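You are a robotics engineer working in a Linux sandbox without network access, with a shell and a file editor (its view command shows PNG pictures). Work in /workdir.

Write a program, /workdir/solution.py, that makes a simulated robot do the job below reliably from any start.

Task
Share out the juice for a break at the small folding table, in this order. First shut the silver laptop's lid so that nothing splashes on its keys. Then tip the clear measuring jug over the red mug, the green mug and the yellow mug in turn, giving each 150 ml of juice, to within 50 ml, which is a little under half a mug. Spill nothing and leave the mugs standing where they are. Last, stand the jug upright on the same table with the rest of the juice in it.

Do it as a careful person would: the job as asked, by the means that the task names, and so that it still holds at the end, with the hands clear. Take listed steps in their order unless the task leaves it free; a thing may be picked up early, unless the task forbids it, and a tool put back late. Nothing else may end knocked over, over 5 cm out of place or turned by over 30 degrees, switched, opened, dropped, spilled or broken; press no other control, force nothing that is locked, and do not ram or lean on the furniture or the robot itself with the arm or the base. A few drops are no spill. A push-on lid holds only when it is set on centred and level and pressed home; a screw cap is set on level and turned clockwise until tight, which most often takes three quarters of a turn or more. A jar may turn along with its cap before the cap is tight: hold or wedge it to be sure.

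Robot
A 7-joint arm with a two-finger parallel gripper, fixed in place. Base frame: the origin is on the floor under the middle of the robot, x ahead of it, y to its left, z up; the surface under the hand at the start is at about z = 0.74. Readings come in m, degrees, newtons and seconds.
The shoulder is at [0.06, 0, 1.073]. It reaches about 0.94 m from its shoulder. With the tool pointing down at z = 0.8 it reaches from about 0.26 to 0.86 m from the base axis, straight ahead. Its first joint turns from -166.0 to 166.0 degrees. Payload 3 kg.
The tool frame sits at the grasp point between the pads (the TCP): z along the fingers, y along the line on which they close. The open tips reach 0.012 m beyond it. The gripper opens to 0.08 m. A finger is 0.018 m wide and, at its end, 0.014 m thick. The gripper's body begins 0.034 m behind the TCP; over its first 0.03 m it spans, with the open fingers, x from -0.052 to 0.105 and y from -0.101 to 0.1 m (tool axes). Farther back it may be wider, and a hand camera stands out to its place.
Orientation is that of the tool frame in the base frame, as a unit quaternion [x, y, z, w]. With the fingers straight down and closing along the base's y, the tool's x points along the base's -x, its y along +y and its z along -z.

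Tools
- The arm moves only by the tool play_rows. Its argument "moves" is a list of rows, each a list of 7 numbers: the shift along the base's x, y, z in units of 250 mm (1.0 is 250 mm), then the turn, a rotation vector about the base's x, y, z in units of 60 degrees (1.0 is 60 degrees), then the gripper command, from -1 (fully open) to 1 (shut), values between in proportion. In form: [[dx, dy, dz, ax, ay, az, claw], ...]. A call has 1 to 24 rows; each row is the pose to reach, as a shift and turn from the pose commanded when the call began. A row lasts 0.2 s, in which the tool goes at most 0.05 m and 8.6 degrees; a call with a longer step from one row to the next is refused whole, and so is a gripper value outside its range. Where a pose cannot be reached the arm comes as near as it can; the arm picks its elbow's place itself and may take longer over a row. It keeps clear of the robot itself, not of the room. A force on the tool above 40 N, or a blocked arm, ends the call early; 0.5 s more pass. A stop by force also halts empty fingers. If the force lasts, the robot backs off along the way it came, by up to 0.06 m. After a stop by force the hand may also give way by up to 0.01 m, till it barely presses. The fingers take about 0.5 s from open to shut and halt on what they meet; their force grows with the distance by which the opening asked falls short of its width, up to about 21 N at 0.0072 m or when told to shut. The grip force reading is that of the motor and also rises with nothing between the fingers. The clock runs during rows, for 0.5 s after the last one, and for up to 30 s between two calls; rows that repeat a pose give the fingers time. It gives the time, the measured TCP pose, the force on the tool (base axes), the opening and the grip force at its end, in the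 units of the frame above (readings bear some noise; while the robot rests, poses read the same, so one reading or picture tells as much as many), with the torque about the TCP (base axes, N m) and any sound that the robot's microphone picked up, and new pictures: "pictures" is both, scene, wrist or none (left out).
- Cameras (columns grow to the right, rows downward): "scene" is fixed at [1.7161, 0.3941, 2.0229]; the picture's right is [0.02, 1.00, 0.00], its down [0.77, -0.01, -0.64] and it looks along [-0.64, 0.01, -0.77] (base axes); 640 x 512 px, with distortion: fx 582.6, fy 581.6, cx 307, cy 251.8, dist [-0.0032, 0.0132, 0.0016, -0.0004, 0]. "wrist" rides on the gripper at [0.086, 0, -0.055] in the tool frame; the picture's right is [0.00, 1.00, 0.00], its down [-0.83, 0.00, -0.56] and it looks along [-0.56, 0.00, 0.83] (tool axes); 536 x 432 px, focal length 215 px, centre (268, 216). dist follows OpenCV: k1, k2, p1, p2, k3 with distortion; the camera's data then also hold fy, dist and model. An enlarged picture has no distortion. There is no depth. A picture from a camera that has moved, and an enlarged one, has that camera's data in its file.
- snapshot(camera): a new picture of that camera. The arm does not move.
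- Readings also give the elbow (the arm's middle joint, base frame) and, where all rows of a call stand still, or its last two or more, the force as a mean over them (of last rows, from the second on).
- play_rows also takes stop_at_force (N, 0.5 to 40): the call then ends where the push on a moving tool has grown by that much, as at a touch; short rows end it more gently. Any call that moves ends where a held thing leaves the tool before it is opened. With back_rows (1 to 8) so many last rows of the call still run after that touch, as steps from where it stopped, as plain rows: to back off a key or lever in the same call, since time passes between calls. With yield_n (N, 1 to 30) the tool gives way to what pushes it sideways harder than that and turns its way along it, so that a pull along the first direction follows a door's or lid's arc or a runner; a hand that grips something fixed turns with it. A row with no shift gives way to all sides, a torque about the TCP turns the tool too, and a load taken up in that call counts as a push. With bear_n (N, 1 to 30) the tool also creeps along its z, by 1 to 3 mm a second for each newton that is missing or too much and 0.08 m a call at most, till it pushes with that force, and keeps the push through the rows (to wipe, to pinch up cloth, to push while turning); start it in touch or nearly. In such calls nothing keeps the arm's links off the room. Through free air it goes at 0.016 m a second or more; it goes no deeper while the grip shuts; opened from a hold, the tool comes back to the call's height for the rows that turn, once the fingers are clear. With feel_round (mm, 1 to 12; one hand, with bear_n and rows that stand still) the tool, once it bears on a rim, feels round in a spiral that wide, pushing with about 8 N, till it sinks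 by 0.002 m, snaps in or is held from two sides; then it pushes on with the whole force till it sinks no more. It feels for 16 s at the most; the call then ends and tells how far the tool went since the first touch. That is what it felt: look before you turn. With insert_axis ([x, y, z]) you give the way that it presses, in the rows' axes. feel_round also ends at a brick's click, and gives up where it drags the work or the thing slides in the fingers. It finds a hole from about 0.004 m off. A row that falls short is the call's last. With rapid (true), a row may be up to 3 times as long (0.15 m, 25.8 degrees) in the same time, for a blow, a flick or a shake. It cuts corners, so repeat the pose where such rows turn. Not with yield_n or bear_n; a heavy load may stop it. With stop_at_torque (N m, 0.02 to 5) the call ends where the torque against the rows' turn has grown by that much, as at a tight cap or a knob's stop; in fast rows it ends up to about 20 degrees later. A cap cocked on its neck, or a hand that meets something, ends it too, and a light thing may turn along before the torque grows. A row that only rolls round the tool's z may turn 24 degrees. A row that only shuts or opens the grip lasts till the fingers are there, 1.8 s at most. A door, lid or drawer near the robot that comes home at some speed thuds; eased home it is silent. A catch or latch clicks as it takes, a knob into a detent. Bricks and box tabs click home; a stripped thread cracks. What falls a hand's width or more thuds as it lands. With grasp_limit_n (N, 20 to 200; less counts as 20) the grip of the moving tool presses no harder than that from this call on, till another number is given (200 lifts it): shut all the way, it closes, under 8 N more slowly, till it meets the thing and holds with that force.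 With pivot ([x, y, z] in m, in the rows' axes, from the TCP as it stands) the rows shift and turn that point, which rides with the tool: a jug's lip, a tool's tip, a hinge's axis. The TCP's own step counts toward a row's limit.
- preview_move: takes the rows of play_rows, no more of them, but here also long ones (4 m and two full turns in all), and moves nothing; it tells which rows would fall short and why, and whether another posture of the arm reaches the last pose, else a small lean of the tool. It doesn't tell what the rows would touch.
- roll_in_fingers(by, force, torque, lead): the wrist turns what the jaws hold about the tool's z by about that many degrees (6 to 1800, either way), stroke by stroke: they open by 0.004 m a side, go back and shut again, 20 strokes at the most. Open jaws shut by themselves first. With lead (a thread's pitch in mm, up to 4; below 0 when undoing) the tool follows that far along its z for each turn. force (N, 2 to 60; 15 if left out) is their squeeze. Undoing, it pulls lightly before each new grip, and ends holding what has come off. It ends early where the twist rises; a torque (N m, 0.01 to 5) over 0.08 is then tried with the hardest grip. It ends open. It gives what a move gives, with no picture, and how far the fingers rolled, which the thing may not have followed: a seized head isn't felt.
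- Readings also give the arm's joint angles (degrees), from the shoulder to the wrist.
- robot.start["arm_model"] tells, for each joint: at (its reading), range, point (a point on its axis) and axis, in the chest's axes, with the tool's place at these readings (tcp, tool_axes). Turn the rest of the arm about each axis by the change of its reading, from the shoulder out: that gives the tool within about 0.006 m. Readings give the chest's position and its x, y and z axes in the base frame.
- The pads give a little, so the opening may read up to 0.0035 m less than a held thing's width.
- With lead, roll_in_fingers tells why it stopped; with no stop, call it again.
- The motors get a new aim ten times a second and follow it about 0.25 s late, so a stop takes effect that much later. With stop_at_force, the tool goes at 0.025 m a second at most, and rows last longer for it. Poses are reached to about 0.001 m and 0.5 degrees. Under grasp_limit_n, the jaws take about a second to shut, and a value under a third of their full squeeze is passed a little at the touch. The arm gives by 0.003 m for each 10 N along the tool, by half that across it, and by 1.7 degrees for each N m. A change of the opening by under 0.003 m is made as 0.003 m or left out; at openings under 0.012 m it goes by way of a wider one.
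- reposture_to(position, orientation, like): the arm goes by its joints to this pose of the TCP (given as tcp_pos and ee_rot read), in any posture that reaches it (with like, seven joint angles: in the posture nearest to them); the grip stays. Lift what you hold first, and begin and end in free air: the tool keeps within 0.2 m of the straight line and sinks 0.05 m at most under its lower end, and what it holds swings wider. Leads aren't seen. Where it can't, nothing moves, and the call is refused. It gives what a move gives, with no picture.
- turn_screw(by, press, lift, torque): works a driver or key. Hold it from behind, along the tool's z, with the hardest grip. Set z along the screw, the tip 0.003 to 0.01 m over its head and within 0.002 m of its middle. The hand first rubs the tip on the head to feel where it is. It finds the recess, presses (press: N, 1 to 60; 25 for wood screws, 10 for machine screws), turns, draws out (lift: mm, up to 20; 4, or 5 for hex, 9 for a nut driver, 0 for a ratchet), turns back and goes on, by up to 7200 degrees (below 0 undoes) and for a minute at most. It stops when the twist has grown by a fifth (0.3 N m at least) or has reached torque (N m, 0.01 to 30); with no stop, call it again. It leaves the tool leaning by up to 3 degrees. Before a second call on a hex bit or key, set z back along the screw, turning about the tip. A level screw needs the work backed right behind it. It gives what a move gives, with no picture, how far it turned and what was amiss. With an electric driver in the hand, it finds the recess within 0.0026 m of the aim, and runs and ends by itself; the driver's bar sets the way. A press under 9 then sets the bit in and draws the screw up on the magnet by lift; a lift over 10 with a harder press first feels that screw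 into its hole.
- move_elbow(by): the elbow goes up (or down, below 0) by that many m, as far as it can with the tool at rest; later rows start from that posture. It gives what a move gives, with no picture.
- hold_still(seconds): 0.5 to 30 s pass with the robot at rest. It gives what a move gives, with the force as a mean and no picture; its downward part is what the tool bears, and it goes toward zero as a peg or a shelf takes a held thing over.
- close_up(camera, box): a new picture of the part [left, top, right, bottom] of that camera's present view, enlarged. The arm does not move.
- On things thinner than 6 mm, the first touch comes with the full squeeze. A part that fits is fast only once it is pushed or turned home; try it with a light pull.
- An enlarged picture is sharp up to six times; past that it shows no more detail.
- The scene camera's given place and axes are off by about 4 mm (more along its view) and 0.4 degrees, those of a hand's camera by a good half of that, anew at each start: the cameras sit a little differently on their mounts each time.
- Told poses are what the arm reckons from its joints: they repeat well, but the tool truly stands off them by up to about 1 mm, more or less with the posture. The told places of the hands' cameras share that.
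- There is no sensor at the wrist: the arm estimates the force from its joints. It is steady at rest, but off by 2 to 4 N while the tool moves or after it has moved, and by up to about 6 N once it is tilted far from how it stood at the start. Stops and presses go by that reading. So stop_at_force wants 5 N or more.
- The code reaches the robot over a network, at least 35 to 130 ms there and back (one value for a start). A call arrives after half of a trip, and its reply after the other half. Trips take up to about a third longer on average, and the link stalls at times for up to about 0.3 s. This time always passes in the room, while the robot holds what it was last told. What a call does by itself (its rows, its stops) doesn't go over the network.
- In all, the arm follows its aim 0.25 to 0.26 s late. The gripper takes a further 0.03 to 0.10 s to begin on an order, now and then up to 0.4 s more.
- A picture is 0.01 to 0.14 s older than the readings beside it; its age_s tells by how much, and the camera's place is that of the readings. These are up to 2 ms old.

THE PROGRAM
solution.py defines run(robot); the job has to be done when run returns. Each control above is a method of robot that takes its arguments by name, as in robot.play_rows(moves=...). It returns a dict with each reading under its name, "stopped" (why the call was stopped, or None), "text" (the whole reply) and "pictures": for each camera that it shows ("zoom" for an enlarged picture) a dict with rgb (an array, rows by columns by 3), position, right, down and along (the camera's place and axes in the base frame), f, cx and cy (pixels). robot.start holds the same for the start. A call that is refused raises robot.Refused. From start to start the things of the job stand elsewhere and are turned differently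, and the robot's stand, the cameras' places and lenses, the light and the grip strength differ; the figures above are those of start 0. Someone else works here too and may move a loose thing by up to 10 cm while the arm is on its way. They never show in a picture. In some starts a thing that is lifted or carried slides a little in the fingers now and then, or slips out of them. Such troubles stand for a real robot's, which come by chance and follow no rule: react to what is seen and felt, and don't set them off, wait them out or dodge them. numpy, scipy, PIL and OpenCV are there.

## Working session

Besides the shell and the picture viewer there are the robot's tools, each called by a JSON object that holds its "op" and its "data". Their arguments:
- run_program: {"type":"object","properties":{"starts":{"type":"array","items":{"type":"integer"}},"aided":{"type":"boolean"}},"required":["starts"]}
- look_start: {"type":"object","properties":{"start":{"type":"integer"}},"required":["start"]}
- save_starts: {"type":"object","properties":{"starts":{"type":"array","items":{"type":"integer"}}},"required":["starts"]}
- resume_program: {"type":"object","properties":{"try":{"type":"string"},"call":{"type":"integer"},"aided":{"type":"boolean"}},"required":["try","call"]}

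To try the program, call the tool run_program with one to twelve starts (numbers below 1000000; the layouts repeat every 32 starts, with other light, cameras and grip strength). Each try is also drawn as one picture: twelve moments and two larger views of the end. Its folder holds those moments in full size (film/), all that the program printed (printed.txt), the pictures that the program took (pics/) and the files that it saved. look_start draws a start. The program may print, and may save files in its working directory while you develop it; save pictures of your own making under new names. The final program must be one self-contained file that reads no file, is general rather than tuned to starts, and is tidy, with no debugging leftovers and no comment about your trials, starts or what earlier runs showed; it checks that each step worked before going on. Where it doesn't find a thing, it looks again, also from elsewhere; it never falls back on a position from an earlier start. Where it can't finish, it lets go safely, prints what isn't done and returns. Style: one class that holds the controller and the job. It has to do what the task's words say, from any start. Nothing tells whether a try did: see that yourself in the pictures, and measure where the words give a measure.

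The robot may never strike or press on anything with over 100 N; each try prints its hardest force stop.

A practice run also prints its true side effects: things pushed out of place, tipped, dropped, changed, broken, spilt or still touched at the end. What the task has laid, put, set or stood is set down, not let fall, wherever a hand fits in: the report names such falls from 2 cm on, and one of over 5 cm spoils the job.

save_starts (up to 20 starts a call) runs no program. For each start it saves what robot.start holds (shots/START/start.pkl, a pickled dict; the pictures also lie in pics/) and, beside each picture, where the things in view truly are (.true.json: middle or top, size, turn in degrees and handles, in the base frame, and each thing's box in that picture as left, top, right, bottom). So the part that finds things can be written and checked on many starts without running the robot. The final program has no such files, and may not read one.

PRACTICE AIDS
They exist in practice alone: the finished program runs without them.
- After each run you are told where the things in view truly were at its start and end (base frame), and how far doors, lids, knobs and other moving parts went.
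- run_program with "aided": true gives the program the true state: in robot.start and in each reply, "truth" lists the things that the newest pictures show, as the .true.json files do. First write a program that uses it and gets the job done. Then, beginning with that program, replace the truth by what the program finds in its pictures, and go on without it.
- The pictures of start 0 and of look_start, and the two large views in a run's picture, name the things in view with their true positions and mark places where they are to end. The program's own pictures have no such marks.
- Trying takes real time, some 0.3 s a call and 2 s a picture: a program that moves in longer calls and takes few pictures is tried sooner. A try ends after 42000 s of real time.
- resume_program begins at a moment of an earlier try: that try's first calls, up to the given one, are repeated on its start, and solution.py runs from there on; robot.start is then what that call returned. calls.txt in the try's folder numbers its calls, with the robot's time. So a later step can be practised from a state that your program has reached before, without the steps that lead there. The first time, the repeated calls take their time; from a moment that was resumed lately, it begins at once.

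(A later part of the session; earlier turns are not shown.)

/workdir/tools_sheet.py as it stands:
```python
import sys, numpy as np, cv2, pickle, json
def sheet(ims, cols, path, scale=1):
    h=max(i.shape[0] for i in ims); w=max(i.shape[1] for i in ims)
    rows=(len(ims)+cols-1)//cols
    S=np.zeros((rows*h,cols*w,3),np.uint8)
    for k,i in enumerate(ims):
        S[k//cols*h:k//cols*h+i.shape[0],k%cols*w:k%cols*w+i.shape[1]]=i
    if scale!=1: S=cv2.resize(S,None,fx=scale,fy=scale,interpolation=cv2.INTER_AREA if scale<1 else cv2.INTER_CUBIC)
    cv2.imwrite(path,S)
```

View /workdir/v/a.png

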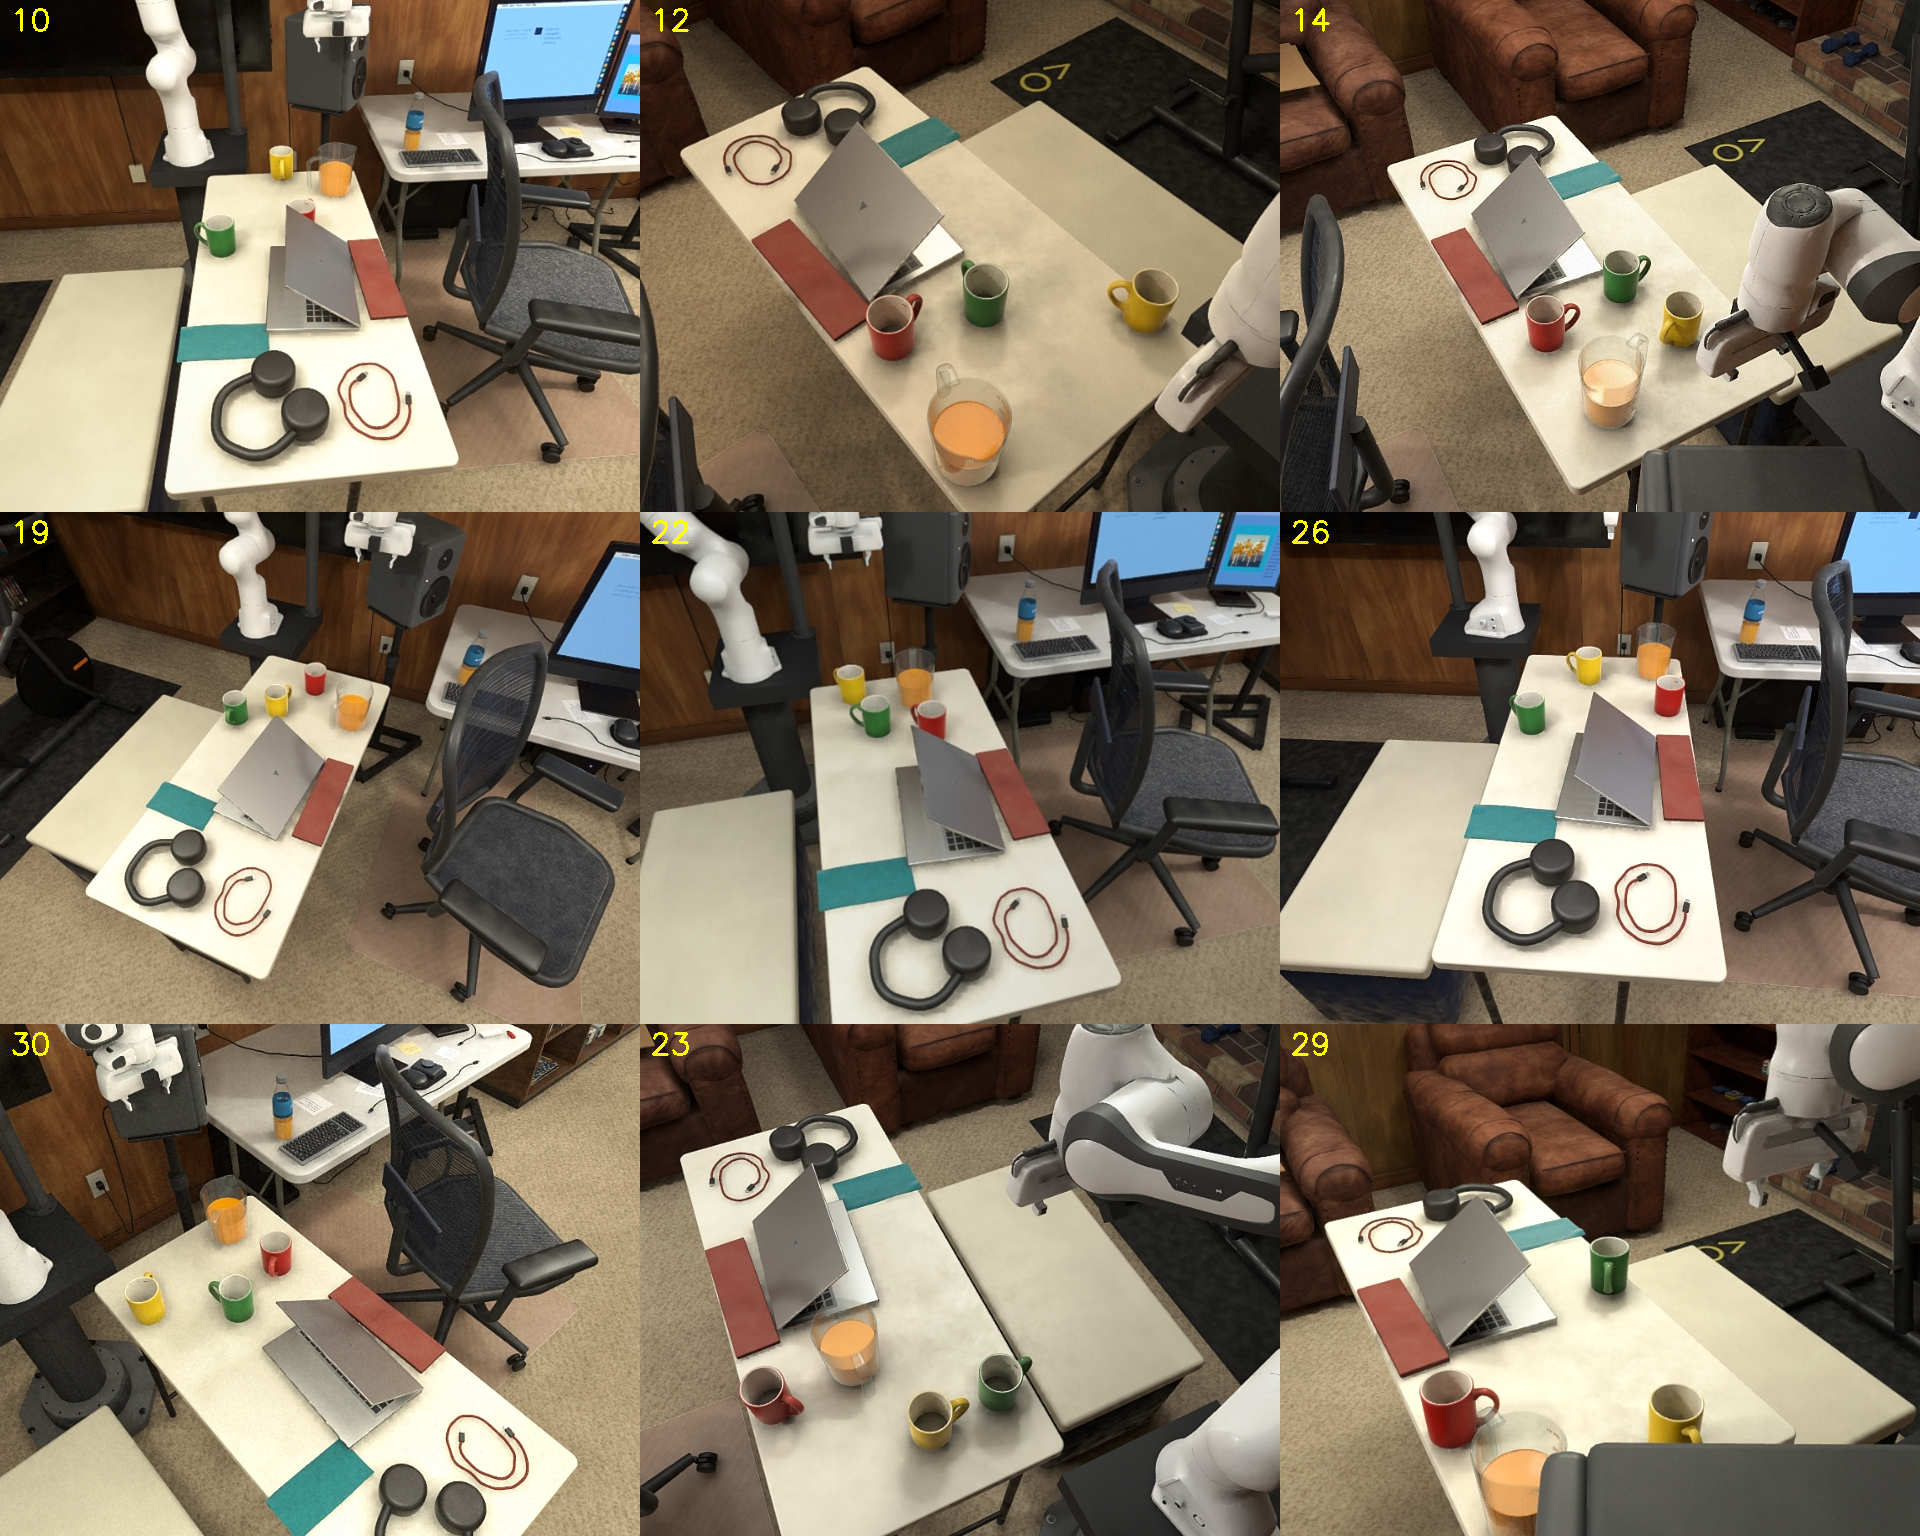

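View /workdir/v/b.png

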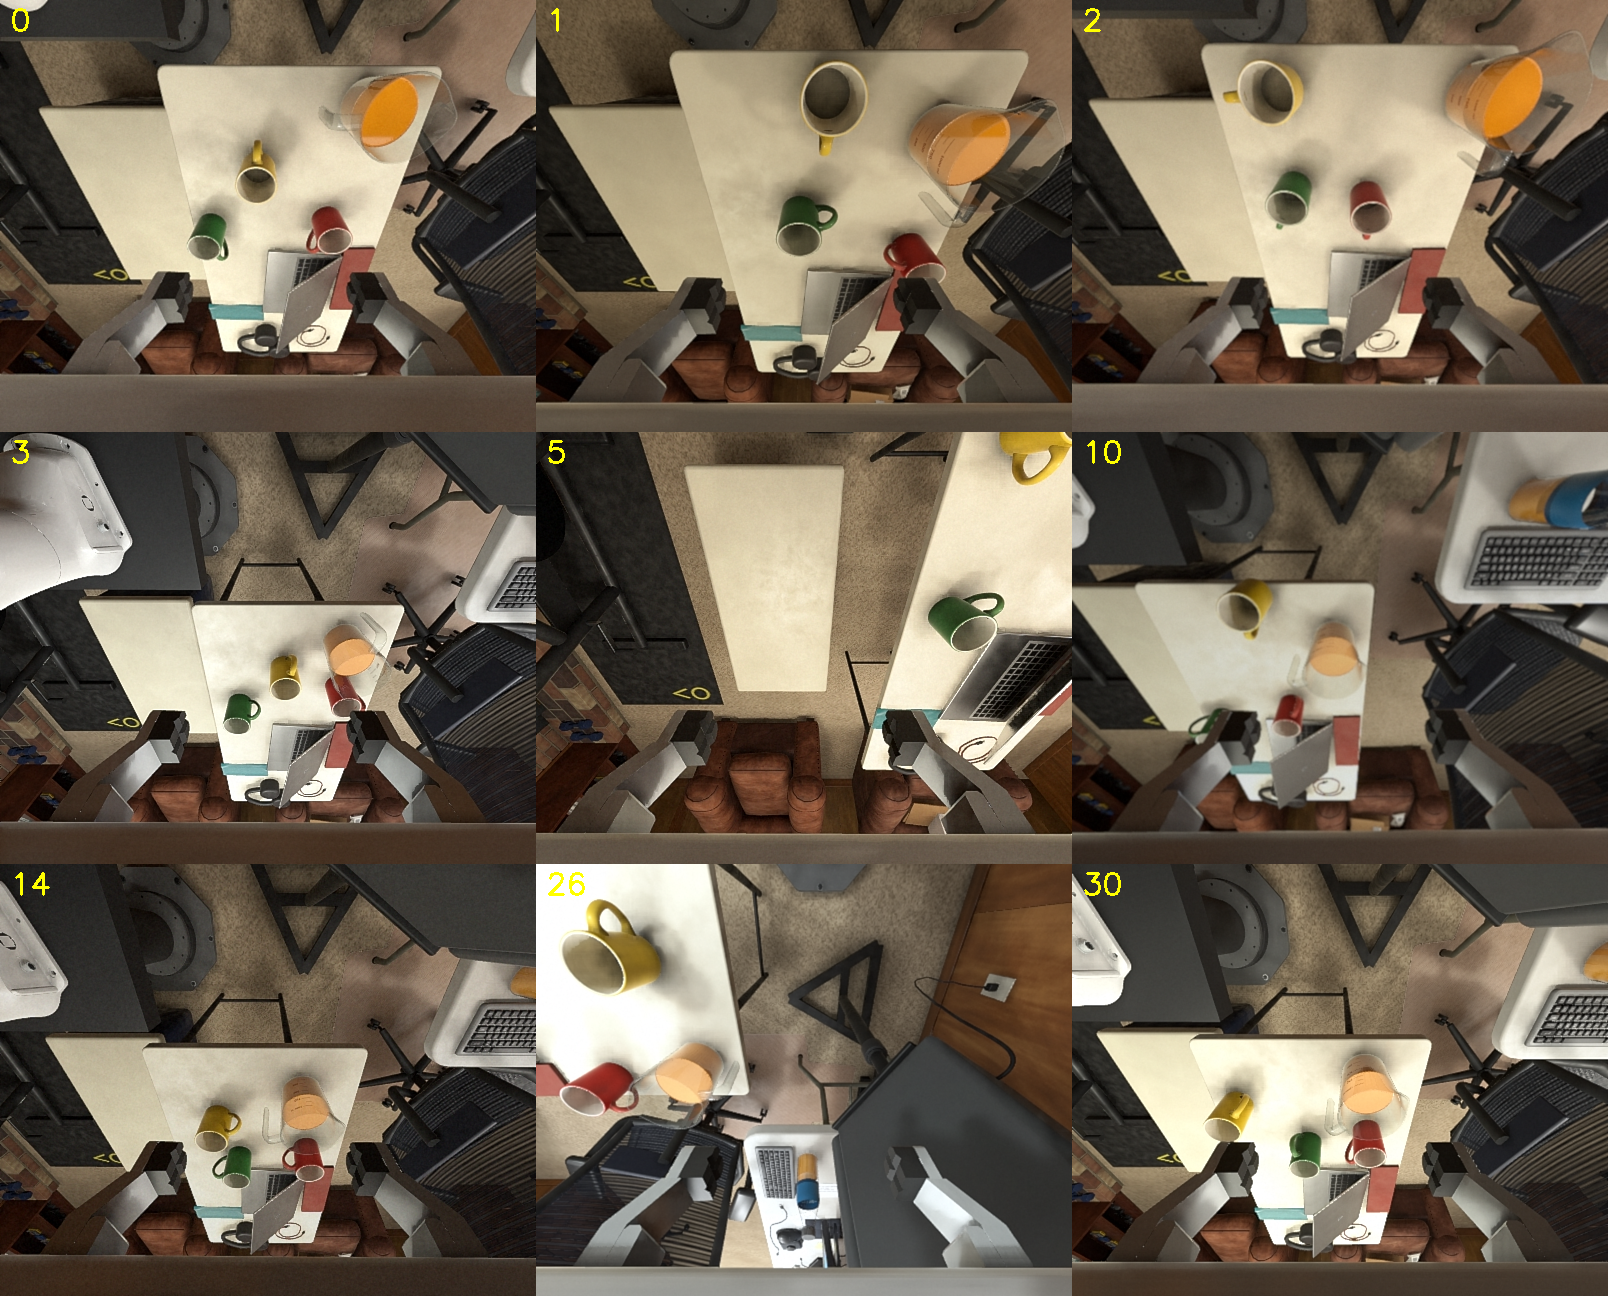

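```bash
cd /workdir; cat > solution.py <<'E'
import numpy as np, pickle, os, sys
def run(robot):
    print(os.getcwd(), sys.path, [a for a in dir(robot) if not a.startswith('_')])
    T=robot.start['truth']
    print(T)
    import json
    pic=robot.start['pictures']['scene']
    things = T if isinstance(T,list) else T.get('scene',T)
    j=[t for t in things if t['name']=='measuring jug'][0]
    c=np.array(j['centre'])-pic['position']
    u=pic['cx']+pic['f']*(c@pic['right'])/(c@pic['along']); v=pic['cy']+pic['f']*(c@pic['down'])/(c@pic['along'])
    r=0.11*pic['f']/(c@pic['along'])
    out=robot.close_up(camera='scene',box=[int(u-r),int(v-r),int(u+r),int(v+r)])
    print(out['text'])
    print({k:(v if k!='rgb' else v.shape) for k,v in out['pictures']['zoom'].items()})
    print(out.get('truth'))
E
```

```text
(no output)
```

{"op": "run_program", "data": {"starts": [0,1,5], "aided": true}}

```text
start 0: the program ran to its end; ended at 0 s after 1 calls; force stops 0; side effects: none; picture: runs/003_start0/film.png
truly, at the start (base frame, m): laptop lid middle [0.802, 0.505, 0.822], turned to 37.5 degrees (shut 0.0, open 125.0); measuring jug middle [0.268, 0.558, 0.812], turned -89.0 degrees; mug middle [0.542, 0.523, 0.787], turned -43.0 degrees; mug middle [0.566, 0.245, 0.787], turned 33.0 degrees; mug middle [0.373, 0.362, 0.787], turned 178.0 degrees; small folding table top [0.74, 0.44, 0.74], turned -180.0 degrees
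truly, at the end (base frame, m): laptop lid middle [0.802, 0.505, 0.822], turned to 37.5 degrees (shut 0.0, open 125.0); measuring jug middle [0.268, 0.558, 0.812], turned -89.0 degrees; mug middle [0.542, 0.523, 0.787], turned -43.0 degrees; mug middle [0.566, 0.245, 0.787], turned 33.0 degrees; mug middle [0.373, 0.362, 0.787], turned 178.0 degrees; small folding table top [0.74, 0.44, 0.74], turned -180.0 degrees
truly, parts that move: laptop lid turns from 0 (shut) to 125 (open) degrees: 37.5 at the start, 37.5 to 37.5 on the way, 37.5 at the end
[{'name': 'laptop lid', 'centre': [0.802, 0.505, 0.822], 'handles': [[0.796, 0.422, 0.886]], 'moves': 'turns', 'axis': [-1.0, 0.07, 0.0], 'pivot': [0.808, 0.588, 0.753], 'now': 37.5, 'shut_open': [0.0, 125.0]}, {'name': 'measuring jug', 'centre': [0.268, 0.558, 0.812], 'size': [0.173, 0.12, 0.145], 'yaw': -89.0, 'tilt': 0, 'foot_top_z': [0.74, 0.885], 'handles': [[0.27, 0.478, 0.82]]}, {'name': 'mug', 'centre': [0.542, 0.523, 0.787], 'size': [0.116, 0.078, 0.095], 'yaw': -43.0, 'tilt': 0, 'foot_top_z': [0.74, 0.835], 'handles': [[0.581, 0.486, 0.795]]}, {'name': 'mug', 'centre': [0.566, 0.245, 0.787], 'size': [0.116, 0.078, 0.095], 'yaw': 33.0, 'tilt': 0, 'foot_top_z': [0.74, 0.835], 'handles': [[0.611, 0.274, 0.795]]}, {'name': 'mug', 'centre': [0.373, 0.362, 0.787], 'size': [0.116, 0.078, 0.095], 'yaw': 178.0, 'tilt': 0, 'foot_top_z': [0.74, 0.835], 'handles': [[0.32, 0.364, 0.795]]}, {'name': 'small folding table', 'top': [0.74, 0.44, 0.74], 'size': [1.02, 0.48], 'yaw': -180.0}]
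7.39 times; it has an f, cx and cy of its own
{'position': array([1.7161, 0.3941, 2.0229]), 'right': array([0.0181, 0.9998, 0.    ]), 'down': array([ 0.7712, -0.014 , -0.6365]), 'along': array([-0.6364,  0.0115, -0.7713]), 'f': 4304.2, 'cx': 5.4, 'cy': 1065.6, 'age_s': 0.022, 'rgb': (512, 640, 3)}
[{'name': 'laptop lid', 'centre': [0.802, 0.505, 0.822], 'handles': [[0.796, 0.422, 0.886]], 'moves': 'turns', 'axis': [-1.0, 0.07, 0.0], 'pivot': [0.808, 0.588, 0.753], 'now': 37.5, 'shut_open': [0.0, 125.0]}, {'name': 'measuring jug', 'centre': [0.268, 0.558, 0.812], 'size': [0.173, 0.12, 0.145], 'yaw': -89.0, 'tilt': 0, 'foot_top_z': [0.74, 0.885], 'handles': [[0.27, 0.478, 0.82]]}, {'name': 'mug', 'centre': [0.542, 0.523, 0.787], 'size': [0.116, 0.078, 0.095], 'yaw': -43.0, 'tilt': 0, 'foot_top_z': [0.74, 0.835], 'handles': [[0.581, 0.486, 0.795]]}, {'name': 'mug', 'centre': [0.566, 0.245, 0.787], 'size': [0.116, 0.078, 0.095], 'yaw': 33.0, 'tilt': 0, 'foot_top_z': [0.74, 0.835], 'handles': [[0.611, 0.274, 0.795]]}, {'name': 'mug', 'centre': [0.373, 0.362, 0.787], 'size': [0.116, 0.078, 0.095], 'yaw': 178.0, 'tilt': 0, 'foot_top_z': [0.74, 0.835], 'handles': [[0.32, 0.364, 0.795]]}, {'name': 'small folding table', 'top': [0.74, 0.44, 0.74], 'size': [1.02, 0.48], 'yaw': -180.0}]

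start 1: the program ran to its end; ended at 0 s after 1 calls; force stops 0; side effects: none; picture: runs/003_start1/film.png
truly, at the start (base frame, m): laptop lid middle [0.852, 0.455, 0.822], turned to 37.5 degrees (shut 0.0, open 125.0); measuring jug middle [0.383, 0.551, 0.812], turned -7.0 degrees; mug middle [0.607, 0.548, 0.787], turned -106.0 degrees; mug middle [0.51, 0.333, 0.787], turned 115.0 degrees; mug middle [0.323, 0.36, 0.787], turned -4.0 degrees; small folding table top [0.79, 0.39, 0.74], turned -180.0 degrees
truly, at the end (base frame, m): laptop lid middle [0.852, 0.455, 0.822], turned to 37.5 degrees (shut 0.0, open 125.0); measuring jug middle [0.383, 0.551, 0.812], turned -7.0 degrees; mug middle [0.607, 0.548, 0.787], turned -106.0 degrees; mug middle [0.51, 0.333, 0.787], turned 115.0 degrees; mug middle [0.323, 0.36, 0.787], turned -4.0 degrees; small folding table top [0.79, 0.39, 0.74], turned -180.0 degrees
truly, parts that move: laptop lid turns from 0 (shut) to 125 (open) degrees: 37.5 at the start, 37.5 to 37.5 on the way, 37.5 at the end
[{'name': 'laptop lid', 'centre': [0.852, 0.455, 0.822], 'handles': [[0.846, 0.372, 0.886]], 'moves': 'turns', 'axis': [-1.0, 0.07, 0.0], 'pivot': [0.858, 0.538, 0.753], 'now': 37.5, 'shut_open': [0.0, 125.0]}, {'name': 'measuring jug', 'centre': [0.383, 0.551, 0.812], 'size': [0.173, 0.12, 0.145], 'yaw': -7.0, 'tilt': 0, 'foot_top_z': [0.74, 0.885], 'handles': [[0.462, 0.542, 0.82]]}, {'name': 'mug', 'centre': [0.607, 0.548, 0.787], 'size': [0.116, 0.078, 0.095], 'yaw': -106.0, 'tilt': 0, 'foot_top_z': [0.74, 0.835], 'handles': [[0.593, 0.496, 0.795]]}, {'name': 'mug', 'centre': [0.51, 0.333, 0.787], 'size': [0.116, 0.078, 0.095], 'yaw': 115.0, 'tilt': 0, 'foot_top_z': [0.74, 0.835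], 'handles': [[0.488, 0.382, 0.795]]}, {'name': 'mug', 'centre': [0.323, 0.36, 0.787], 'size': [0.116, 0.078, 0.095], 'yaw': -4.0, 'tilt': 0, 'foot_top_z': [0.74, 0.835], 'handles': [[0.376, 0.356, 0.795]]}, {'name': 'small folding table', 'top': [0.79, 0.39, 0.74], 'size': [1.02, 0.48], 'yaw': -180.0}]
6.08 times; it has an f, cx and cy of its own
{'position': array([ 0.8443, -0.4256,  1.7628]), 'right': array([0.979 , 0.2039, 0.    ]), 'down': array([ 0.1482, -0.7118, -0.6865]), 'along': array([-0.14  ,  0.6721, -0.7271]), 'f': 3281.4, 'cx': 909.7, 'cy': 517.0, 'age_s': 0.027, 'rgb': (512, 640, 3)}
[{'name': 'laptop lid', 'centre': [0.852, 0.455, 0.822], 'handles': [[0.846, 0.372, 0.886]], 'moves': 'turns', 'axis': [-1.0, 0.07, 0.0], 'pivot': [0.858, 0.538, 0.753], 'now': 37.5, 'shut_open': [0.0, 125.0]}, {'name': 'measuring jug', 'centre': [0.383, 0.551, 0.812], 'size': [0.173, 0.12, 0.145], 'yaw': -7.0, 'tilt': 0, 'foot_top_z': [0.74, 0.885], 'handles': [[0.462, 0.542, 0.82]]}, {'name': 'mug', 'centre': [0.607, 0.548, 0.787], 'size': [0.116, 0.078, 0.095], 'yaw': -106.0, 'tilt': 0, 'foot_top_z': [0.74, 0.835], 'handles': [[0.593, 0.496, 0.795]]}, {'name': 'mug', 'centre': [0.51, 0.333, 0.787], 'size': [0.116, 0.078, 0.095], 'yaw': 115.0, 'tilt': 0, 'foot_top_z': [0.74, 0.835], 'handles': [[0.488, 0.382, 0.795]]}, {'name': 'mug', 'centre': [0.323, 0.36, 0.787], 'size': [0.116, 0.078, 0.095], 'yaw': -4.0, 'tilt': 0, 'foot_top_z': [0.74, 0.835], 'handles': [[0.376, 0.356, 0.795]]}, {'name': 'small folding table', 'top': [0.79, 0.39, 0.74], 'size': [1.02, 0.48], 'yaw': -180.0}]

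start 5: the program ran to its end; ended at 0 s after 1 calls; force stops 0; side effects: none; picture: runs/003_start5/film.png
truly, at the start (base frame, m): laptop lid middle [0.852, 0.454, 0.822], turned to 37.5 degrees (shut 0.0, open 125.0); measuring jug middle [0.355, 0.481, 0.812], turned -110.0 degrees; mug middle [0.543, 0.488, 0.787], turned 22.0 degrees; mug middle [0.63, 0.219, 0.787], turned 144.0 degrees; mug middle [0.367, 0.215, 0.787], turned -4.0 degrees; small folding table top [0.79, 0.39, 0.74], turned 180.0 degrees
truly, at the end (base frame, m): laptop lid middle [0.852, 0.454, 0.822], turned to 37.5 degrees (shut 0.0, open 125.0); measuring jug middle [0.355, 0.481, 0.812], turned -110.0 degrees; mug middle [0.543, 0.488, 0.787], turned 22.0 degrees; mug middle [0.63, 0.219, 0.787], turned 144.0 degrees; mug middle [0.367, 0.215, 0.787], turned -4.0 degrees; small folding table top [0.79, 0.39, 0.74], turned 180.0 degrees
truly, parts that move: laptop lid turns from 0 (shut) to 125 (open) degrees: 37.5 at the start, 37.5 to 37.5 on the way, 37.5 at the end
[{'name': 'laptop lid', 'centre': [0.852, 0.454, 0.822], 'handles': [[0.846, 0.372, 0.886]], 'moves': 'turns', 'axis': [-1.0, 0.07, 0.0], 'pivot': [0.858, 0.537, 0.753], 'now': 37.5, 'shut_open': [0.0, 125.0]}, {'name': 'measuring jug', 'centre': [0.355, 0.481, 0.812], 'size': [0.173, 0.12, 0.145], 'yaw': -110.0, 'tilt': 0, 'foot_top_z': [0.74, 0.885], 'handles': [[0.328, 0.406, 0.82]]}, {'name': 'mug', 'centre': [0.543, 0.488, 0.787], 'size': [0.116, 0.078, 0.095], 'yaw': 22.0, 'tilt': 0, 'foot_top_z': [0.74, 0.835], 'handles': [[0.592, 0.508, 0.795]]}, {'name': 'mug', 'centre': [0.63, 0.219, 0.787], 'size': [0.116, 0.078, 0.095], 'yaw': 144.0, 'tilt': 0, 'foot_top_z': [0.74, 0.835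], 'handles': [[0.586, 0.251, 0.795]]}, {'name': 'mug', 'centre': [0.367, 0.215, 0.787], 'size': [0.116, 0.078, 0.095], 'yaw': -4.0, 'tilt': 0, 'foot_top_z': [0.74, 0.835], 'handles': [[0.42, 0.211, 0.795]]}, {'name': 'small folding table', 'top': [0.79, 0.39, 0.74], 'size': [1.02, 0.48], 'yaw': 180.0}]
3.58 times; it has an f, cx and cy of its own
{'position': array([-0.1228,  0.7672,  1.5955]), 'right': array([-0.5351, -0.8448,  0.    ]), 'down': array([-0.5487,  0.3476, -0.7603]), 'along': array([ 0.6423, -0.4068, -0.6496]), 'f': 2175.2, 'cx': 353.8, 'cy': -287.5, 'age_s': 0.1, 'rgb': (512, 640, 3)}
[{'name': 'laptop lid', 'centre': [0.852, 0.454, 0.822], 'handles': [[0.846, 0.372, 0.886]], 'moves': 'turns', 'axis': [-1.0, 0.07, 0.0], 'pivot': [0.858, 0.537, 0.753], 'now': 37.5, 'shut_open': [0.0, 125.0]}, {'name': 'measuring jug', 'centre': [0.355, 0.481, 0.812], 'size': [0.173, 0.12, 0.145], 'yaw': -110.0, 'tilt': 0, 'foot_top_z': [0.74, 0.885], 'handles': [[0.328, 0.406, 0.82]]}, {'name': 'mug', 'centre': [0.543, 0.488, 0.787], 'size': [0.116, 0.078, 0.095], 'yaw': 22.0, 'tilt': 0, 'foot_top_z': [0.74, 0.835], 'handles': [[0.592, 0.508, 0.795]]}, {'name': 'mug', 'centre': [0.63, 0.219, 0.787], 'size': [0.116, 0.078, 0.095], 'yaw': 144.0, 'tilt': 0, 'foot_top_z': [0.74, 0.835], 'handles': [[0.586, 0.251, 0.795]]}, {'name': 'mug', 'centre': [0.367, 0.215, 0.787], 'size': [0.116, 0.078, 0.095], 'yaw': -4.0, 'tilt': 0, 'foot_top_z': [0.74, 0.835], 'handles': [[0.42, 0.211, 0.795]]}, {'name': 'small folding table', 'top': [0.79, 0.39, 0.74], 'size': [1.02, 0.48], 'yaw': 180.0}]
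```

```bash
cd /workdir; ls runs/003_start0 runs/003_start0/*/; head -c 400 runs/003_start0/printed.txt; echo; cat runs/003_start0/calls.txt; python3 -c "
from tools_sheet import *
import glob
sheet([cv2.imread(glob.glob(f'runs/003_start{s}/pics/*zoom*.png')[0]) for s in (0,1,5)],3,'v/a.png')"
```

```text
runs/003_start0:
calls.txt
film
film.png
pics
printed.txt
solution.py

runs/003_start0/film/:
00_0s.png
01_0s.png
02_0s.png
03_0s.png
04_0s.png
05_0s.png
06_0s.png
07_0s.png
08_0s.png
09_0s.png
10_0s.png
11_0s.png

runs/003_start0/pics/:
000_scene.json
000_scene.png
000_wrist.json
000_wrist.png
001_zoom.json
001_zoom.png
1 0.1 s close_up
```

View /workdir/v/a.png

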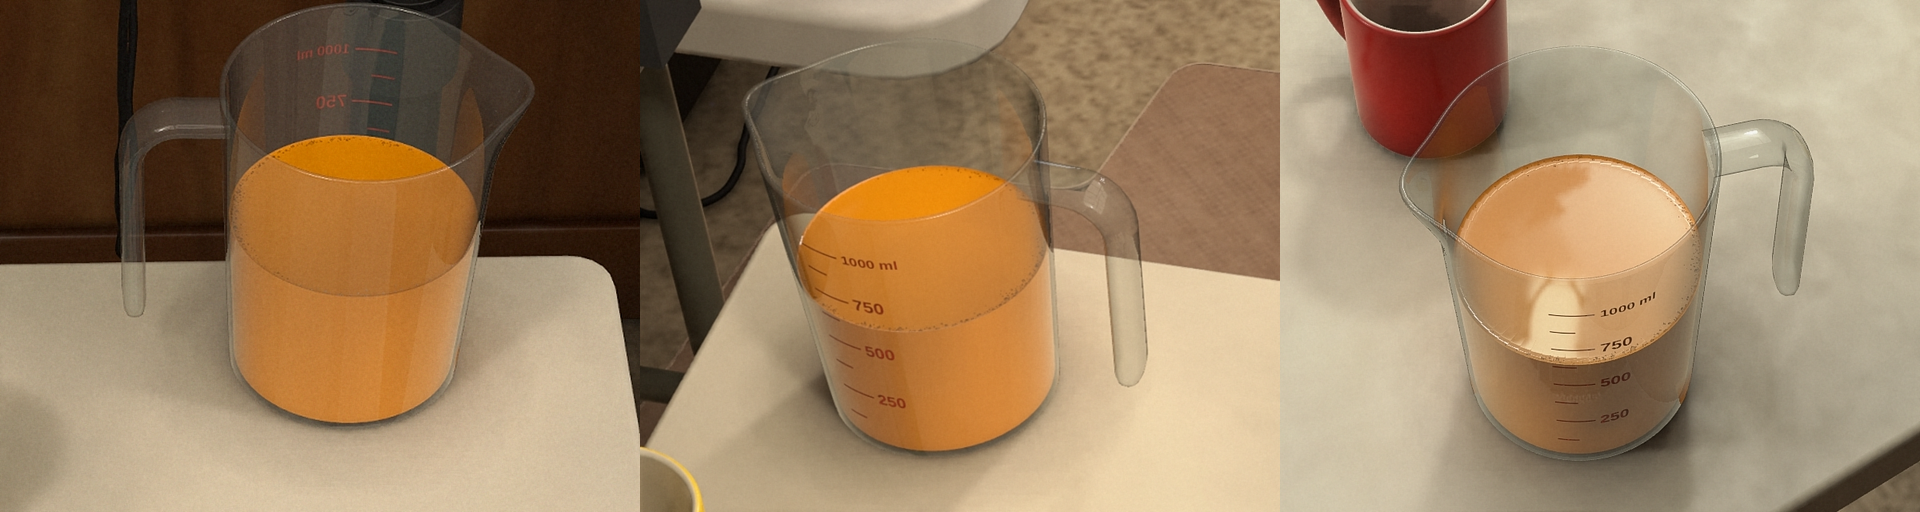

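```bash
cd /workdir; cat > lib.py <<'E'
import numpy as np, cv2, pickle
from scipy.spatial.transform import Rotation as Rot
def rv(v): return Rot.from_rotvec(v).as_matrix()
def unit(v): v=np.asarray(v,float); return v/np.linalg.norm(v)
def frame(z,x):
    z=unit(z); x=np.asarray(x,float); x=unit(x-z*(x@z)); return np.c_[x,np.cross(z,x),z]
def hdir(a): return np.array([np.cos(a),np.sin(a),0.])
UP=np.array([0,0,1.])
class Arm:
    def __init__(s,start):
        m=start['arm_model']; A=np.array(start['chest axes']).T; c=np.array(start['chest position'])
        s.q0=np.radians(m['at']); s.lim=np.radians(m['range'])
        s.pt=np.array(m['point'])@A.T+c; ax=np.array(m['axis'])@A.T; s.ax=ax/np.linalg.norm(ax,axis=1)[:,None]
        s.tcp=A@m['tcp']+c; s.R=Rot.from_matrix(A@np.array(m['tool_axes']).T).as_matrix()
    def fk(s,q):
        Rs=Rot.from_rotvec(s.ax*(q-s.q0)[:,None]).as_matrix()
        R=np.eye(3); t=np.zeros(3); P=[];A=[]
        for i in range(7):
            P.append(R@s.pt[i]+t); A.append(R@s.ax[i])
            t=t+R@(s.pt[i]-Rs[i]@s.pt[i]); R=R@Rs[i]
        return R@s.tcp+t,R@s.R,np.array(P),np.array(A)
    def ik(s,p,R,q,n=60):
        q=q.copy()
        for _ in range(n):
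            t,T,P,A=s.fk(q); e=np.r_[p-t,0.3*Rot.from_matrix(R@T.T).as_rotvec()]
            if np.linalg.norm(e)<3e-4: return q,True
            J=np.r_[np.cross(A,t-P).T,0.3*A.T]
            d=J.T@np.linalg.solve(J@J.T+1e-3*np.eye(6),e); d*=min(1,0.4/np.abs(d).max())
            q=np.clip(q+d,s.lim[:,0]+.03,s.lim[:,1]-.03)
        return q,False
class Dev:
    def __init__(s,robot):
        s.r=robot; s.o=robot.start; s.arm=Arm(robot.start) if 'arm_model' in robot.start else None
        s.sync(); s.claw=-1
    def sync(s): s.p,s.R=s.pose()
    def pose(s): return np.array(s.o['tcp_pos']),Rot.from_quat(s.o['ee_rot']).as_matrix()
    def q(s): return np.radians(s.o['joint angles'])
    def follow(s,poses,**kw):
        for i in range(0,len(poses),24):
            ch=poses[i:i+24]
            rows=[[*((p-s.p)/.25),*(Rot.from_matrix(R@s.R.T).as_rotvec(degrees=True)/60),s.claw] for p,R in ch]
            s.o=s.r.play_rows(moves=[[float(x) for x in r] for r in rows],**kw)
            if s.o['stopped']: print('STOP',s.o['stopped']); s.sync(); return False
            s.p,s.R=ch[-1]
        return True
    def move(s,p=None,R=None,v=.04,w=7,**kw):
        p=s.p if p is None else np.array(p,float); R=s.R if R is None else R
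        d=Rot.from_matrix(R@s.R.T).as_rotvec(); n=int(max(1,np.ceil(np.linalg.norm(p-s.p)/v),np.ceil(np.degrees(np.linalg.norm(d))/w)))
        return s.follow([(s.p+(p-s.p)*k/n,rv(d*k/n)@s.R) for k in range(1,n+1)],**kw)
    def grip(s,c,**kw):
        s.claw=c; s.follow([(s.p,s.R)]*4,**kw)
    def repost(s,p,R,like=None):
        kw={} if like is None else dict(like=[float(x) for x in np.degrees(like)])
        s.o=s.r.reposture_to(position=[float(x) for x in p],orientation=[float(x) for x in Rot.from_matrix(R).as_quat()],**kw); s.p,s.R=np.array(p,float),R
        if s.o['stopped']: print('STOP',s.o['stopped']); s.sync()
    def zoom(s,cam,pic,P,r):
        c=np.array(P)-pic['position']; z=c@pic['along']
        u=pic['cx']+pic['f']*(c@pic['right'])/z; v=pic['cy']+pic['f']*(c@pic['down'])/z; r=r*pic['f']/z
        H,W=pic['rgb'].shape[:2]
        s.o=s.r.close_up(camera=cam,box=[int(max(0,u-r)),int(max(0,v-r)),int(min(W,u+r)),int(min(H,v+r))])
        return s.o['pictures']['zoom']
    def snap(s,cam):
        s.o=s.r.snapshot(camera=cam); return s.o['pictures'][cam]
    def show(s,tag=''):
        o=s.o; print(tag,'t',o['clock'],'p',o['tcp_pos'],'F',o['wrist_force'],'T',o['wrist_torque'],'w',o['grip_width'],'g',o['grasp_force'],'q',o['joint angles'])
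def thing(o,name,k=0): return [t for t in o['truth'] if t['name']==name][k]
CAMP=np.array([.086,0,-.055]); CAMR=np.array([[0,1,0],[-.8261,0,-.5636],[-.5636,0,.8261]]).T
def cam_pose(pos,look,down):
    a=unit(np.array(look)-pos); d=np.array(down,float); d=unit(d-a*(d@a)); C=np.c_[np.cross(d,a),d,a]
    R=Rot.from_matrix(C@CAMR.T).as_matrix(); return pos-R@CAMP,R
def load_pic(base):
    import json
    d=json.load(open(base+'.json')); d={k:(np.array(v) if isinstance(v,list) else v) for k,v in d.items()}
    d['rgb']=cv2.imread(base+'.png')[:,:,::-1].copy(); return d
def proj(pic,P):
    c=np.asarray(P)-pic['position']; z=c@pic['along']
    return np.stack([pic['cx']+pic['f']*(c@pic['right'])/z,pic['cy']+pic.get('fy',pic['f'])*(c@pic['down'])/z],-1)
def ray(pic,uv):
    uv=np.asarray(uv,float)
    return pic['along']+((uv[...,0]-pic['cx'])/pic['f'])[...,None]*pic['right']+((uv[...,1]-pic['cy'])/pic.get('fy',pic['f']))[...,None]*pic['down']
E
cat > solution.py <<'E'
import sys; sys.path.insert(0,'/workdir')
from lib import *
def run(robot):
    d=Dev(robot); j=thing(robot.start,'measuring jug'); c=np.array(j['centre']); h=hdir(np.radians(j['yaw'])); t=np.cross(UP,h)
    # from above
    p,R=cam_pose(c+[0,0,.30],c,[1,0,0]); d.move(p,R); d.show('top')
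    pic=d.snap('wrist'); d.zoom('wrist',pic,c+[0,0,.05],.1)
    # from the side
    for sg in (-1,):
        pos=c+sg*t*.26+[0,0,.16]
        p,R=cam_pose(pos,c,UP); d.move(p+[0,0,.1],R); d.move(p,R); d.show('side')
        pic=d.snap('wrist'); d.zoom('wrist',pic,c,.1)
        pos=c+sg*t*.3+[0,0,.07]
        p,R=cam_pose(pos,c+[0,0,-.02],UP); d.move(p,R); d.show('side')
        pic=d.snap('wrist'); d.zoom('wrist',pic,c,.1)
        d.snap('scene')
    print(d.o['text'])
E
python3 -c "
from lib import *
s=pickle.load(open('shots/1/start.pkl','rb')); a=Arm(s)
c=np.array([0.383,0.551,0.812]); h=hdir(np.radians(-7)); t=np.cross(UP,h)
for pos,look,dn in [(c+[0,0,.3],c,[1,0,0]),(c-t*.26+[0,0,.16],c,UP),(c-t*.3+[0,0,.07],c,UP),(c-t*.3+[0,0,.07],c,-UP)]:
    p,R=cam_pose(pos,look,dn); q,ok=a.ik(p,R,a.q0); print(p,R[:,2],np.degrees(q).round(),ok)
"
```

```text
[0.42304487 0.551      1.01809895] [-0.56357572  0.         -0.82606441] [49. 38. -0. 71. 25. 95. 45.] True
[0.36361778 0.3931445  0.95689125] [ 0.04974171  0.40511371 -0.91291218] [ 76.  -4. -23. 148.  36.  18. -62.] True
[0.35869244 0.35303081 0.89966025] [ 0.08243175  0.67135273 -0.73653956] [ 142.  -32. -109.  161.  -19.  -18.  -40.] True
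[0.35647457 0.3349677  0.82166555] [0.11364519 0.92556582 0.36112696] [ 41.  50. -15. 143. 126. 128.  -3.] True
```

{"op": "run_program", "data": {"starts": [1], "aided": true}}

```text
start 1: the program ran to its end; ended at 9 s after 11 calls; force stops 0; side effects: none; picture: runs/004_start1/film.png
truly, at the start (base frame, m): laptop lid middle [0.852, 0.455, 0.822], turned to 37.5 degrees (shut 0.0, open 125.0); measuring jug middle [0.383, 0.551, 0.812], turned -7.0 degrees; mug middle [0.607, 0.548, 0.787], turned -106.0 degrees; mug middle [0.51, 0.333, 0.787], turned 115.0 degrees; mug middle [0.323, 0.36, 0.787], turned -4.0 degrees; small folding table top [0.79, 0.39, 0.74], turned -180.0 degrees
truly, at the end (base frame, m): laptop lid middle [0.852, 0.455, 0.822], turned to 37.5 degrees (shut 0.0, open 125.0); measuring jug middle [0.383, 0.551, 0.812], turned -7.0 degrees; mug middle [0.607, 0.548, 0.787], turned -106.0 degrees; mug middle [0.51, 0.333, 0.787], turned 115.0 degrees; mug middle [0.323, 0.36, 0.787], turned -4.0 degrees; small folding table top [0.79, 0.39, 0.74], turned -180.0 degrees
truly, parts that move: laptop lid turns from 0 (shut) to 125 (open) degrees: 37.5 at the start, 37.5 to 37.5 on the way, 37.5 at the end
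top t 1.8 p [0.4228, 0.5505, 1.0181] F [1.6, -1.0, 0.7] T [0.14, 0.04, 0.0] w 0.0799 g 0.0 q [46.1, 38.0, 3.8, 71.2, 23.2, 94.1, 46.3]
side t 7.0 p [0.3638, 0.393, 0.9568] F [-0.9, 0.3, 2.0] T [-0.07, -0.12, 0.14] w 0.0799 g 0.0 q [52.1, -3.6, 1.5, 147.7, 40.0, 18.5, -65.7]
side t 8.5 p [0.3588, 0.3545, 0.8932] F [-1.2, 0.9, -0.5] T [-0.03, -0.04, 0.13] w 0.0799 g 0.1 q [52.8, 2.5, -1.5, 148.2, 104.6, 20.1, -131.3]
taken
```

```bash
cd /workdir; ls runs/004_start1/pics/*.png; cat runs/004_start1/calls.txt; python3 -c "
from tools_sheet import *
import glob
f=sorted(glob.glob('runs/004_start1/pics/*zoom*.png'))+sorted(glob.glob('runs/004_start1/pics/*wrist*.png'))[1:]
sheet([cv2.imread(x) for x in f],3,'v/a.png',1.2)"
```

```text
runs/004_start1/pics/000_scene.png
runs/004_start1/pics/000_wrist.png
runs/004_start1/pics/002_wrist.png
runs/004_start1/pics/003_zoom.png
runs/004_start1/pics/007_wrist.png
runs/004_start1/pics/008_zoom.png
runs/004_start1/pics/010_wrist.png
runs/004_start1/pics/011_zoom.png
runs/004_start1/pics/012_scene.png
1 1.8 s play_rows
2 2.0 s snapshot
3 2.1 s close_up
4 5.8 s play_rows
5 7.0 s play_rows
6 7.1 s snapshot
7 7.2 s close_up
8 8.5 s play_rows
9 8.6 s snapshot
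10 8.7 s close_up
11 8.9 s snapshot
```

View /workdir/v/a.png

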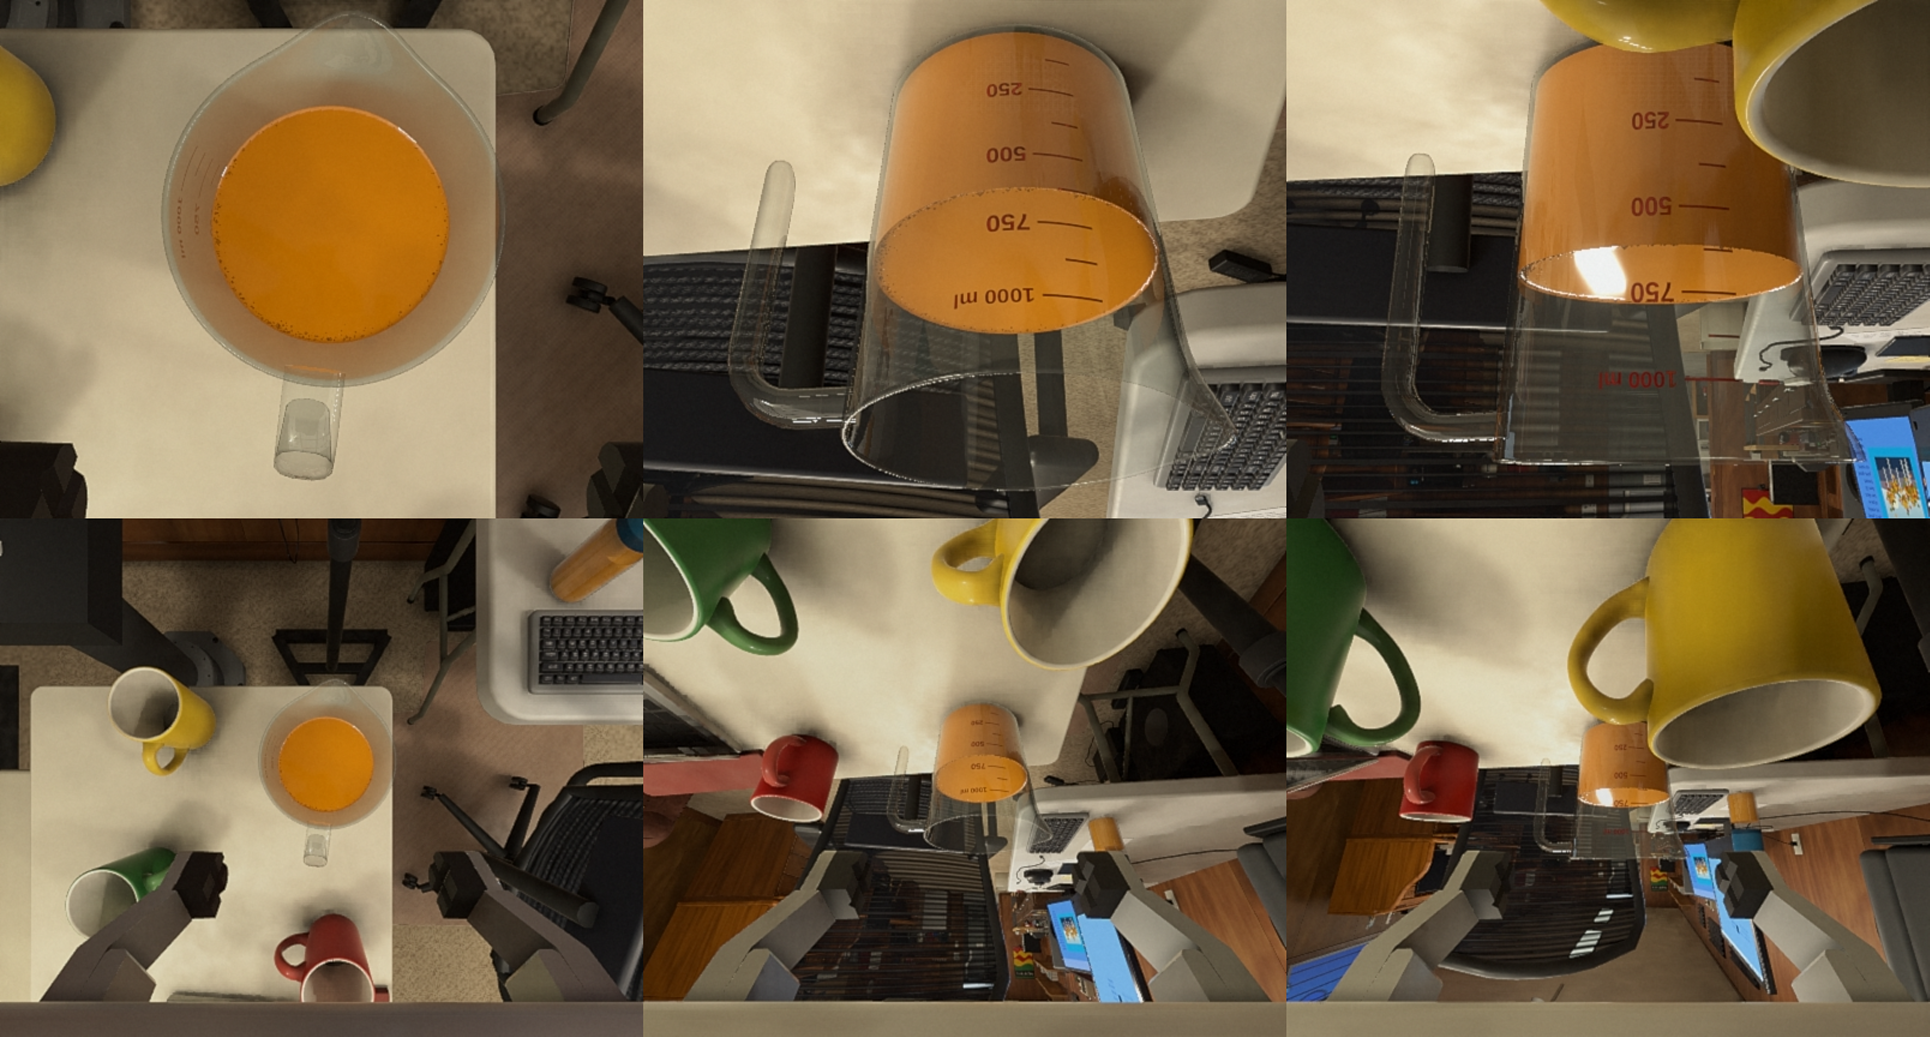

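```bash
cd /workdir; cat > rect.py <<'E'
from lib import *
def rectify(pic,o,e1,e2,r1,r2,s=5000,grid=True):
    a=np.arange(r1[0],r1[1],1/s); b=np.arange(r2[1],r2[0],-1/s)
    A,B=np.meshgrid(a,b); uv=proj(pic,o+A[...,None]*e1+B[...,None]*e2).astype(np.float32)
    im=cv2.remap(pic['rgb'][:,:,::-1],uv[...,0]-.5,uv[...,1]-.5,cv2.INTER_CUBIC)
    im=(255*(im/255.)**.7).astype(np.uint8)
    if grid:
        g=im.copy()
        for x in np.arange(np.ceil(r1[0]*100),r1[1]*100):
            u=int(round((x/100-r1[0])*s)); cv2.line(g,(u,0),(u,im.shape[0]),(255,255,0),1); cv2.putText(im,str(int(x)),(u+2,12),0,.45,(0,0,255),1)
        for x in np.arange(np.ceil(r2[0]*100),r2[1]*100):
            v=int(round((r2[1]-x/100)*s)); cv2.line(g,(0,v),(im.shape[1],v),(255,255,0),1); cv2.putText(im,str(int(x)),(2,v-2),0,.45,(0,0,255),1)
        im=cv2.addWeighted(im,.75,g,.25,0)
    return im
E
python3 -c "
from rect import *
from tools_sheet import *
c=np.array([0.383,0.551,0.74]); h=hdir(np.radians(-7)); t=np.cross(UP,h)
a=rectify(load_pic('runs/004_start1/pics/011_zoom'),c,h,UP,(-.1,.1),(-.01,.16))
b=rectify(load_pic('runs/004_start1/pics/003_zoom'),c+[0,0,.145],h,t,(-.1,.1),(-.085,.085))
sheet([a,b],2,'v/a.png')"
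```

```text
(no output)
```

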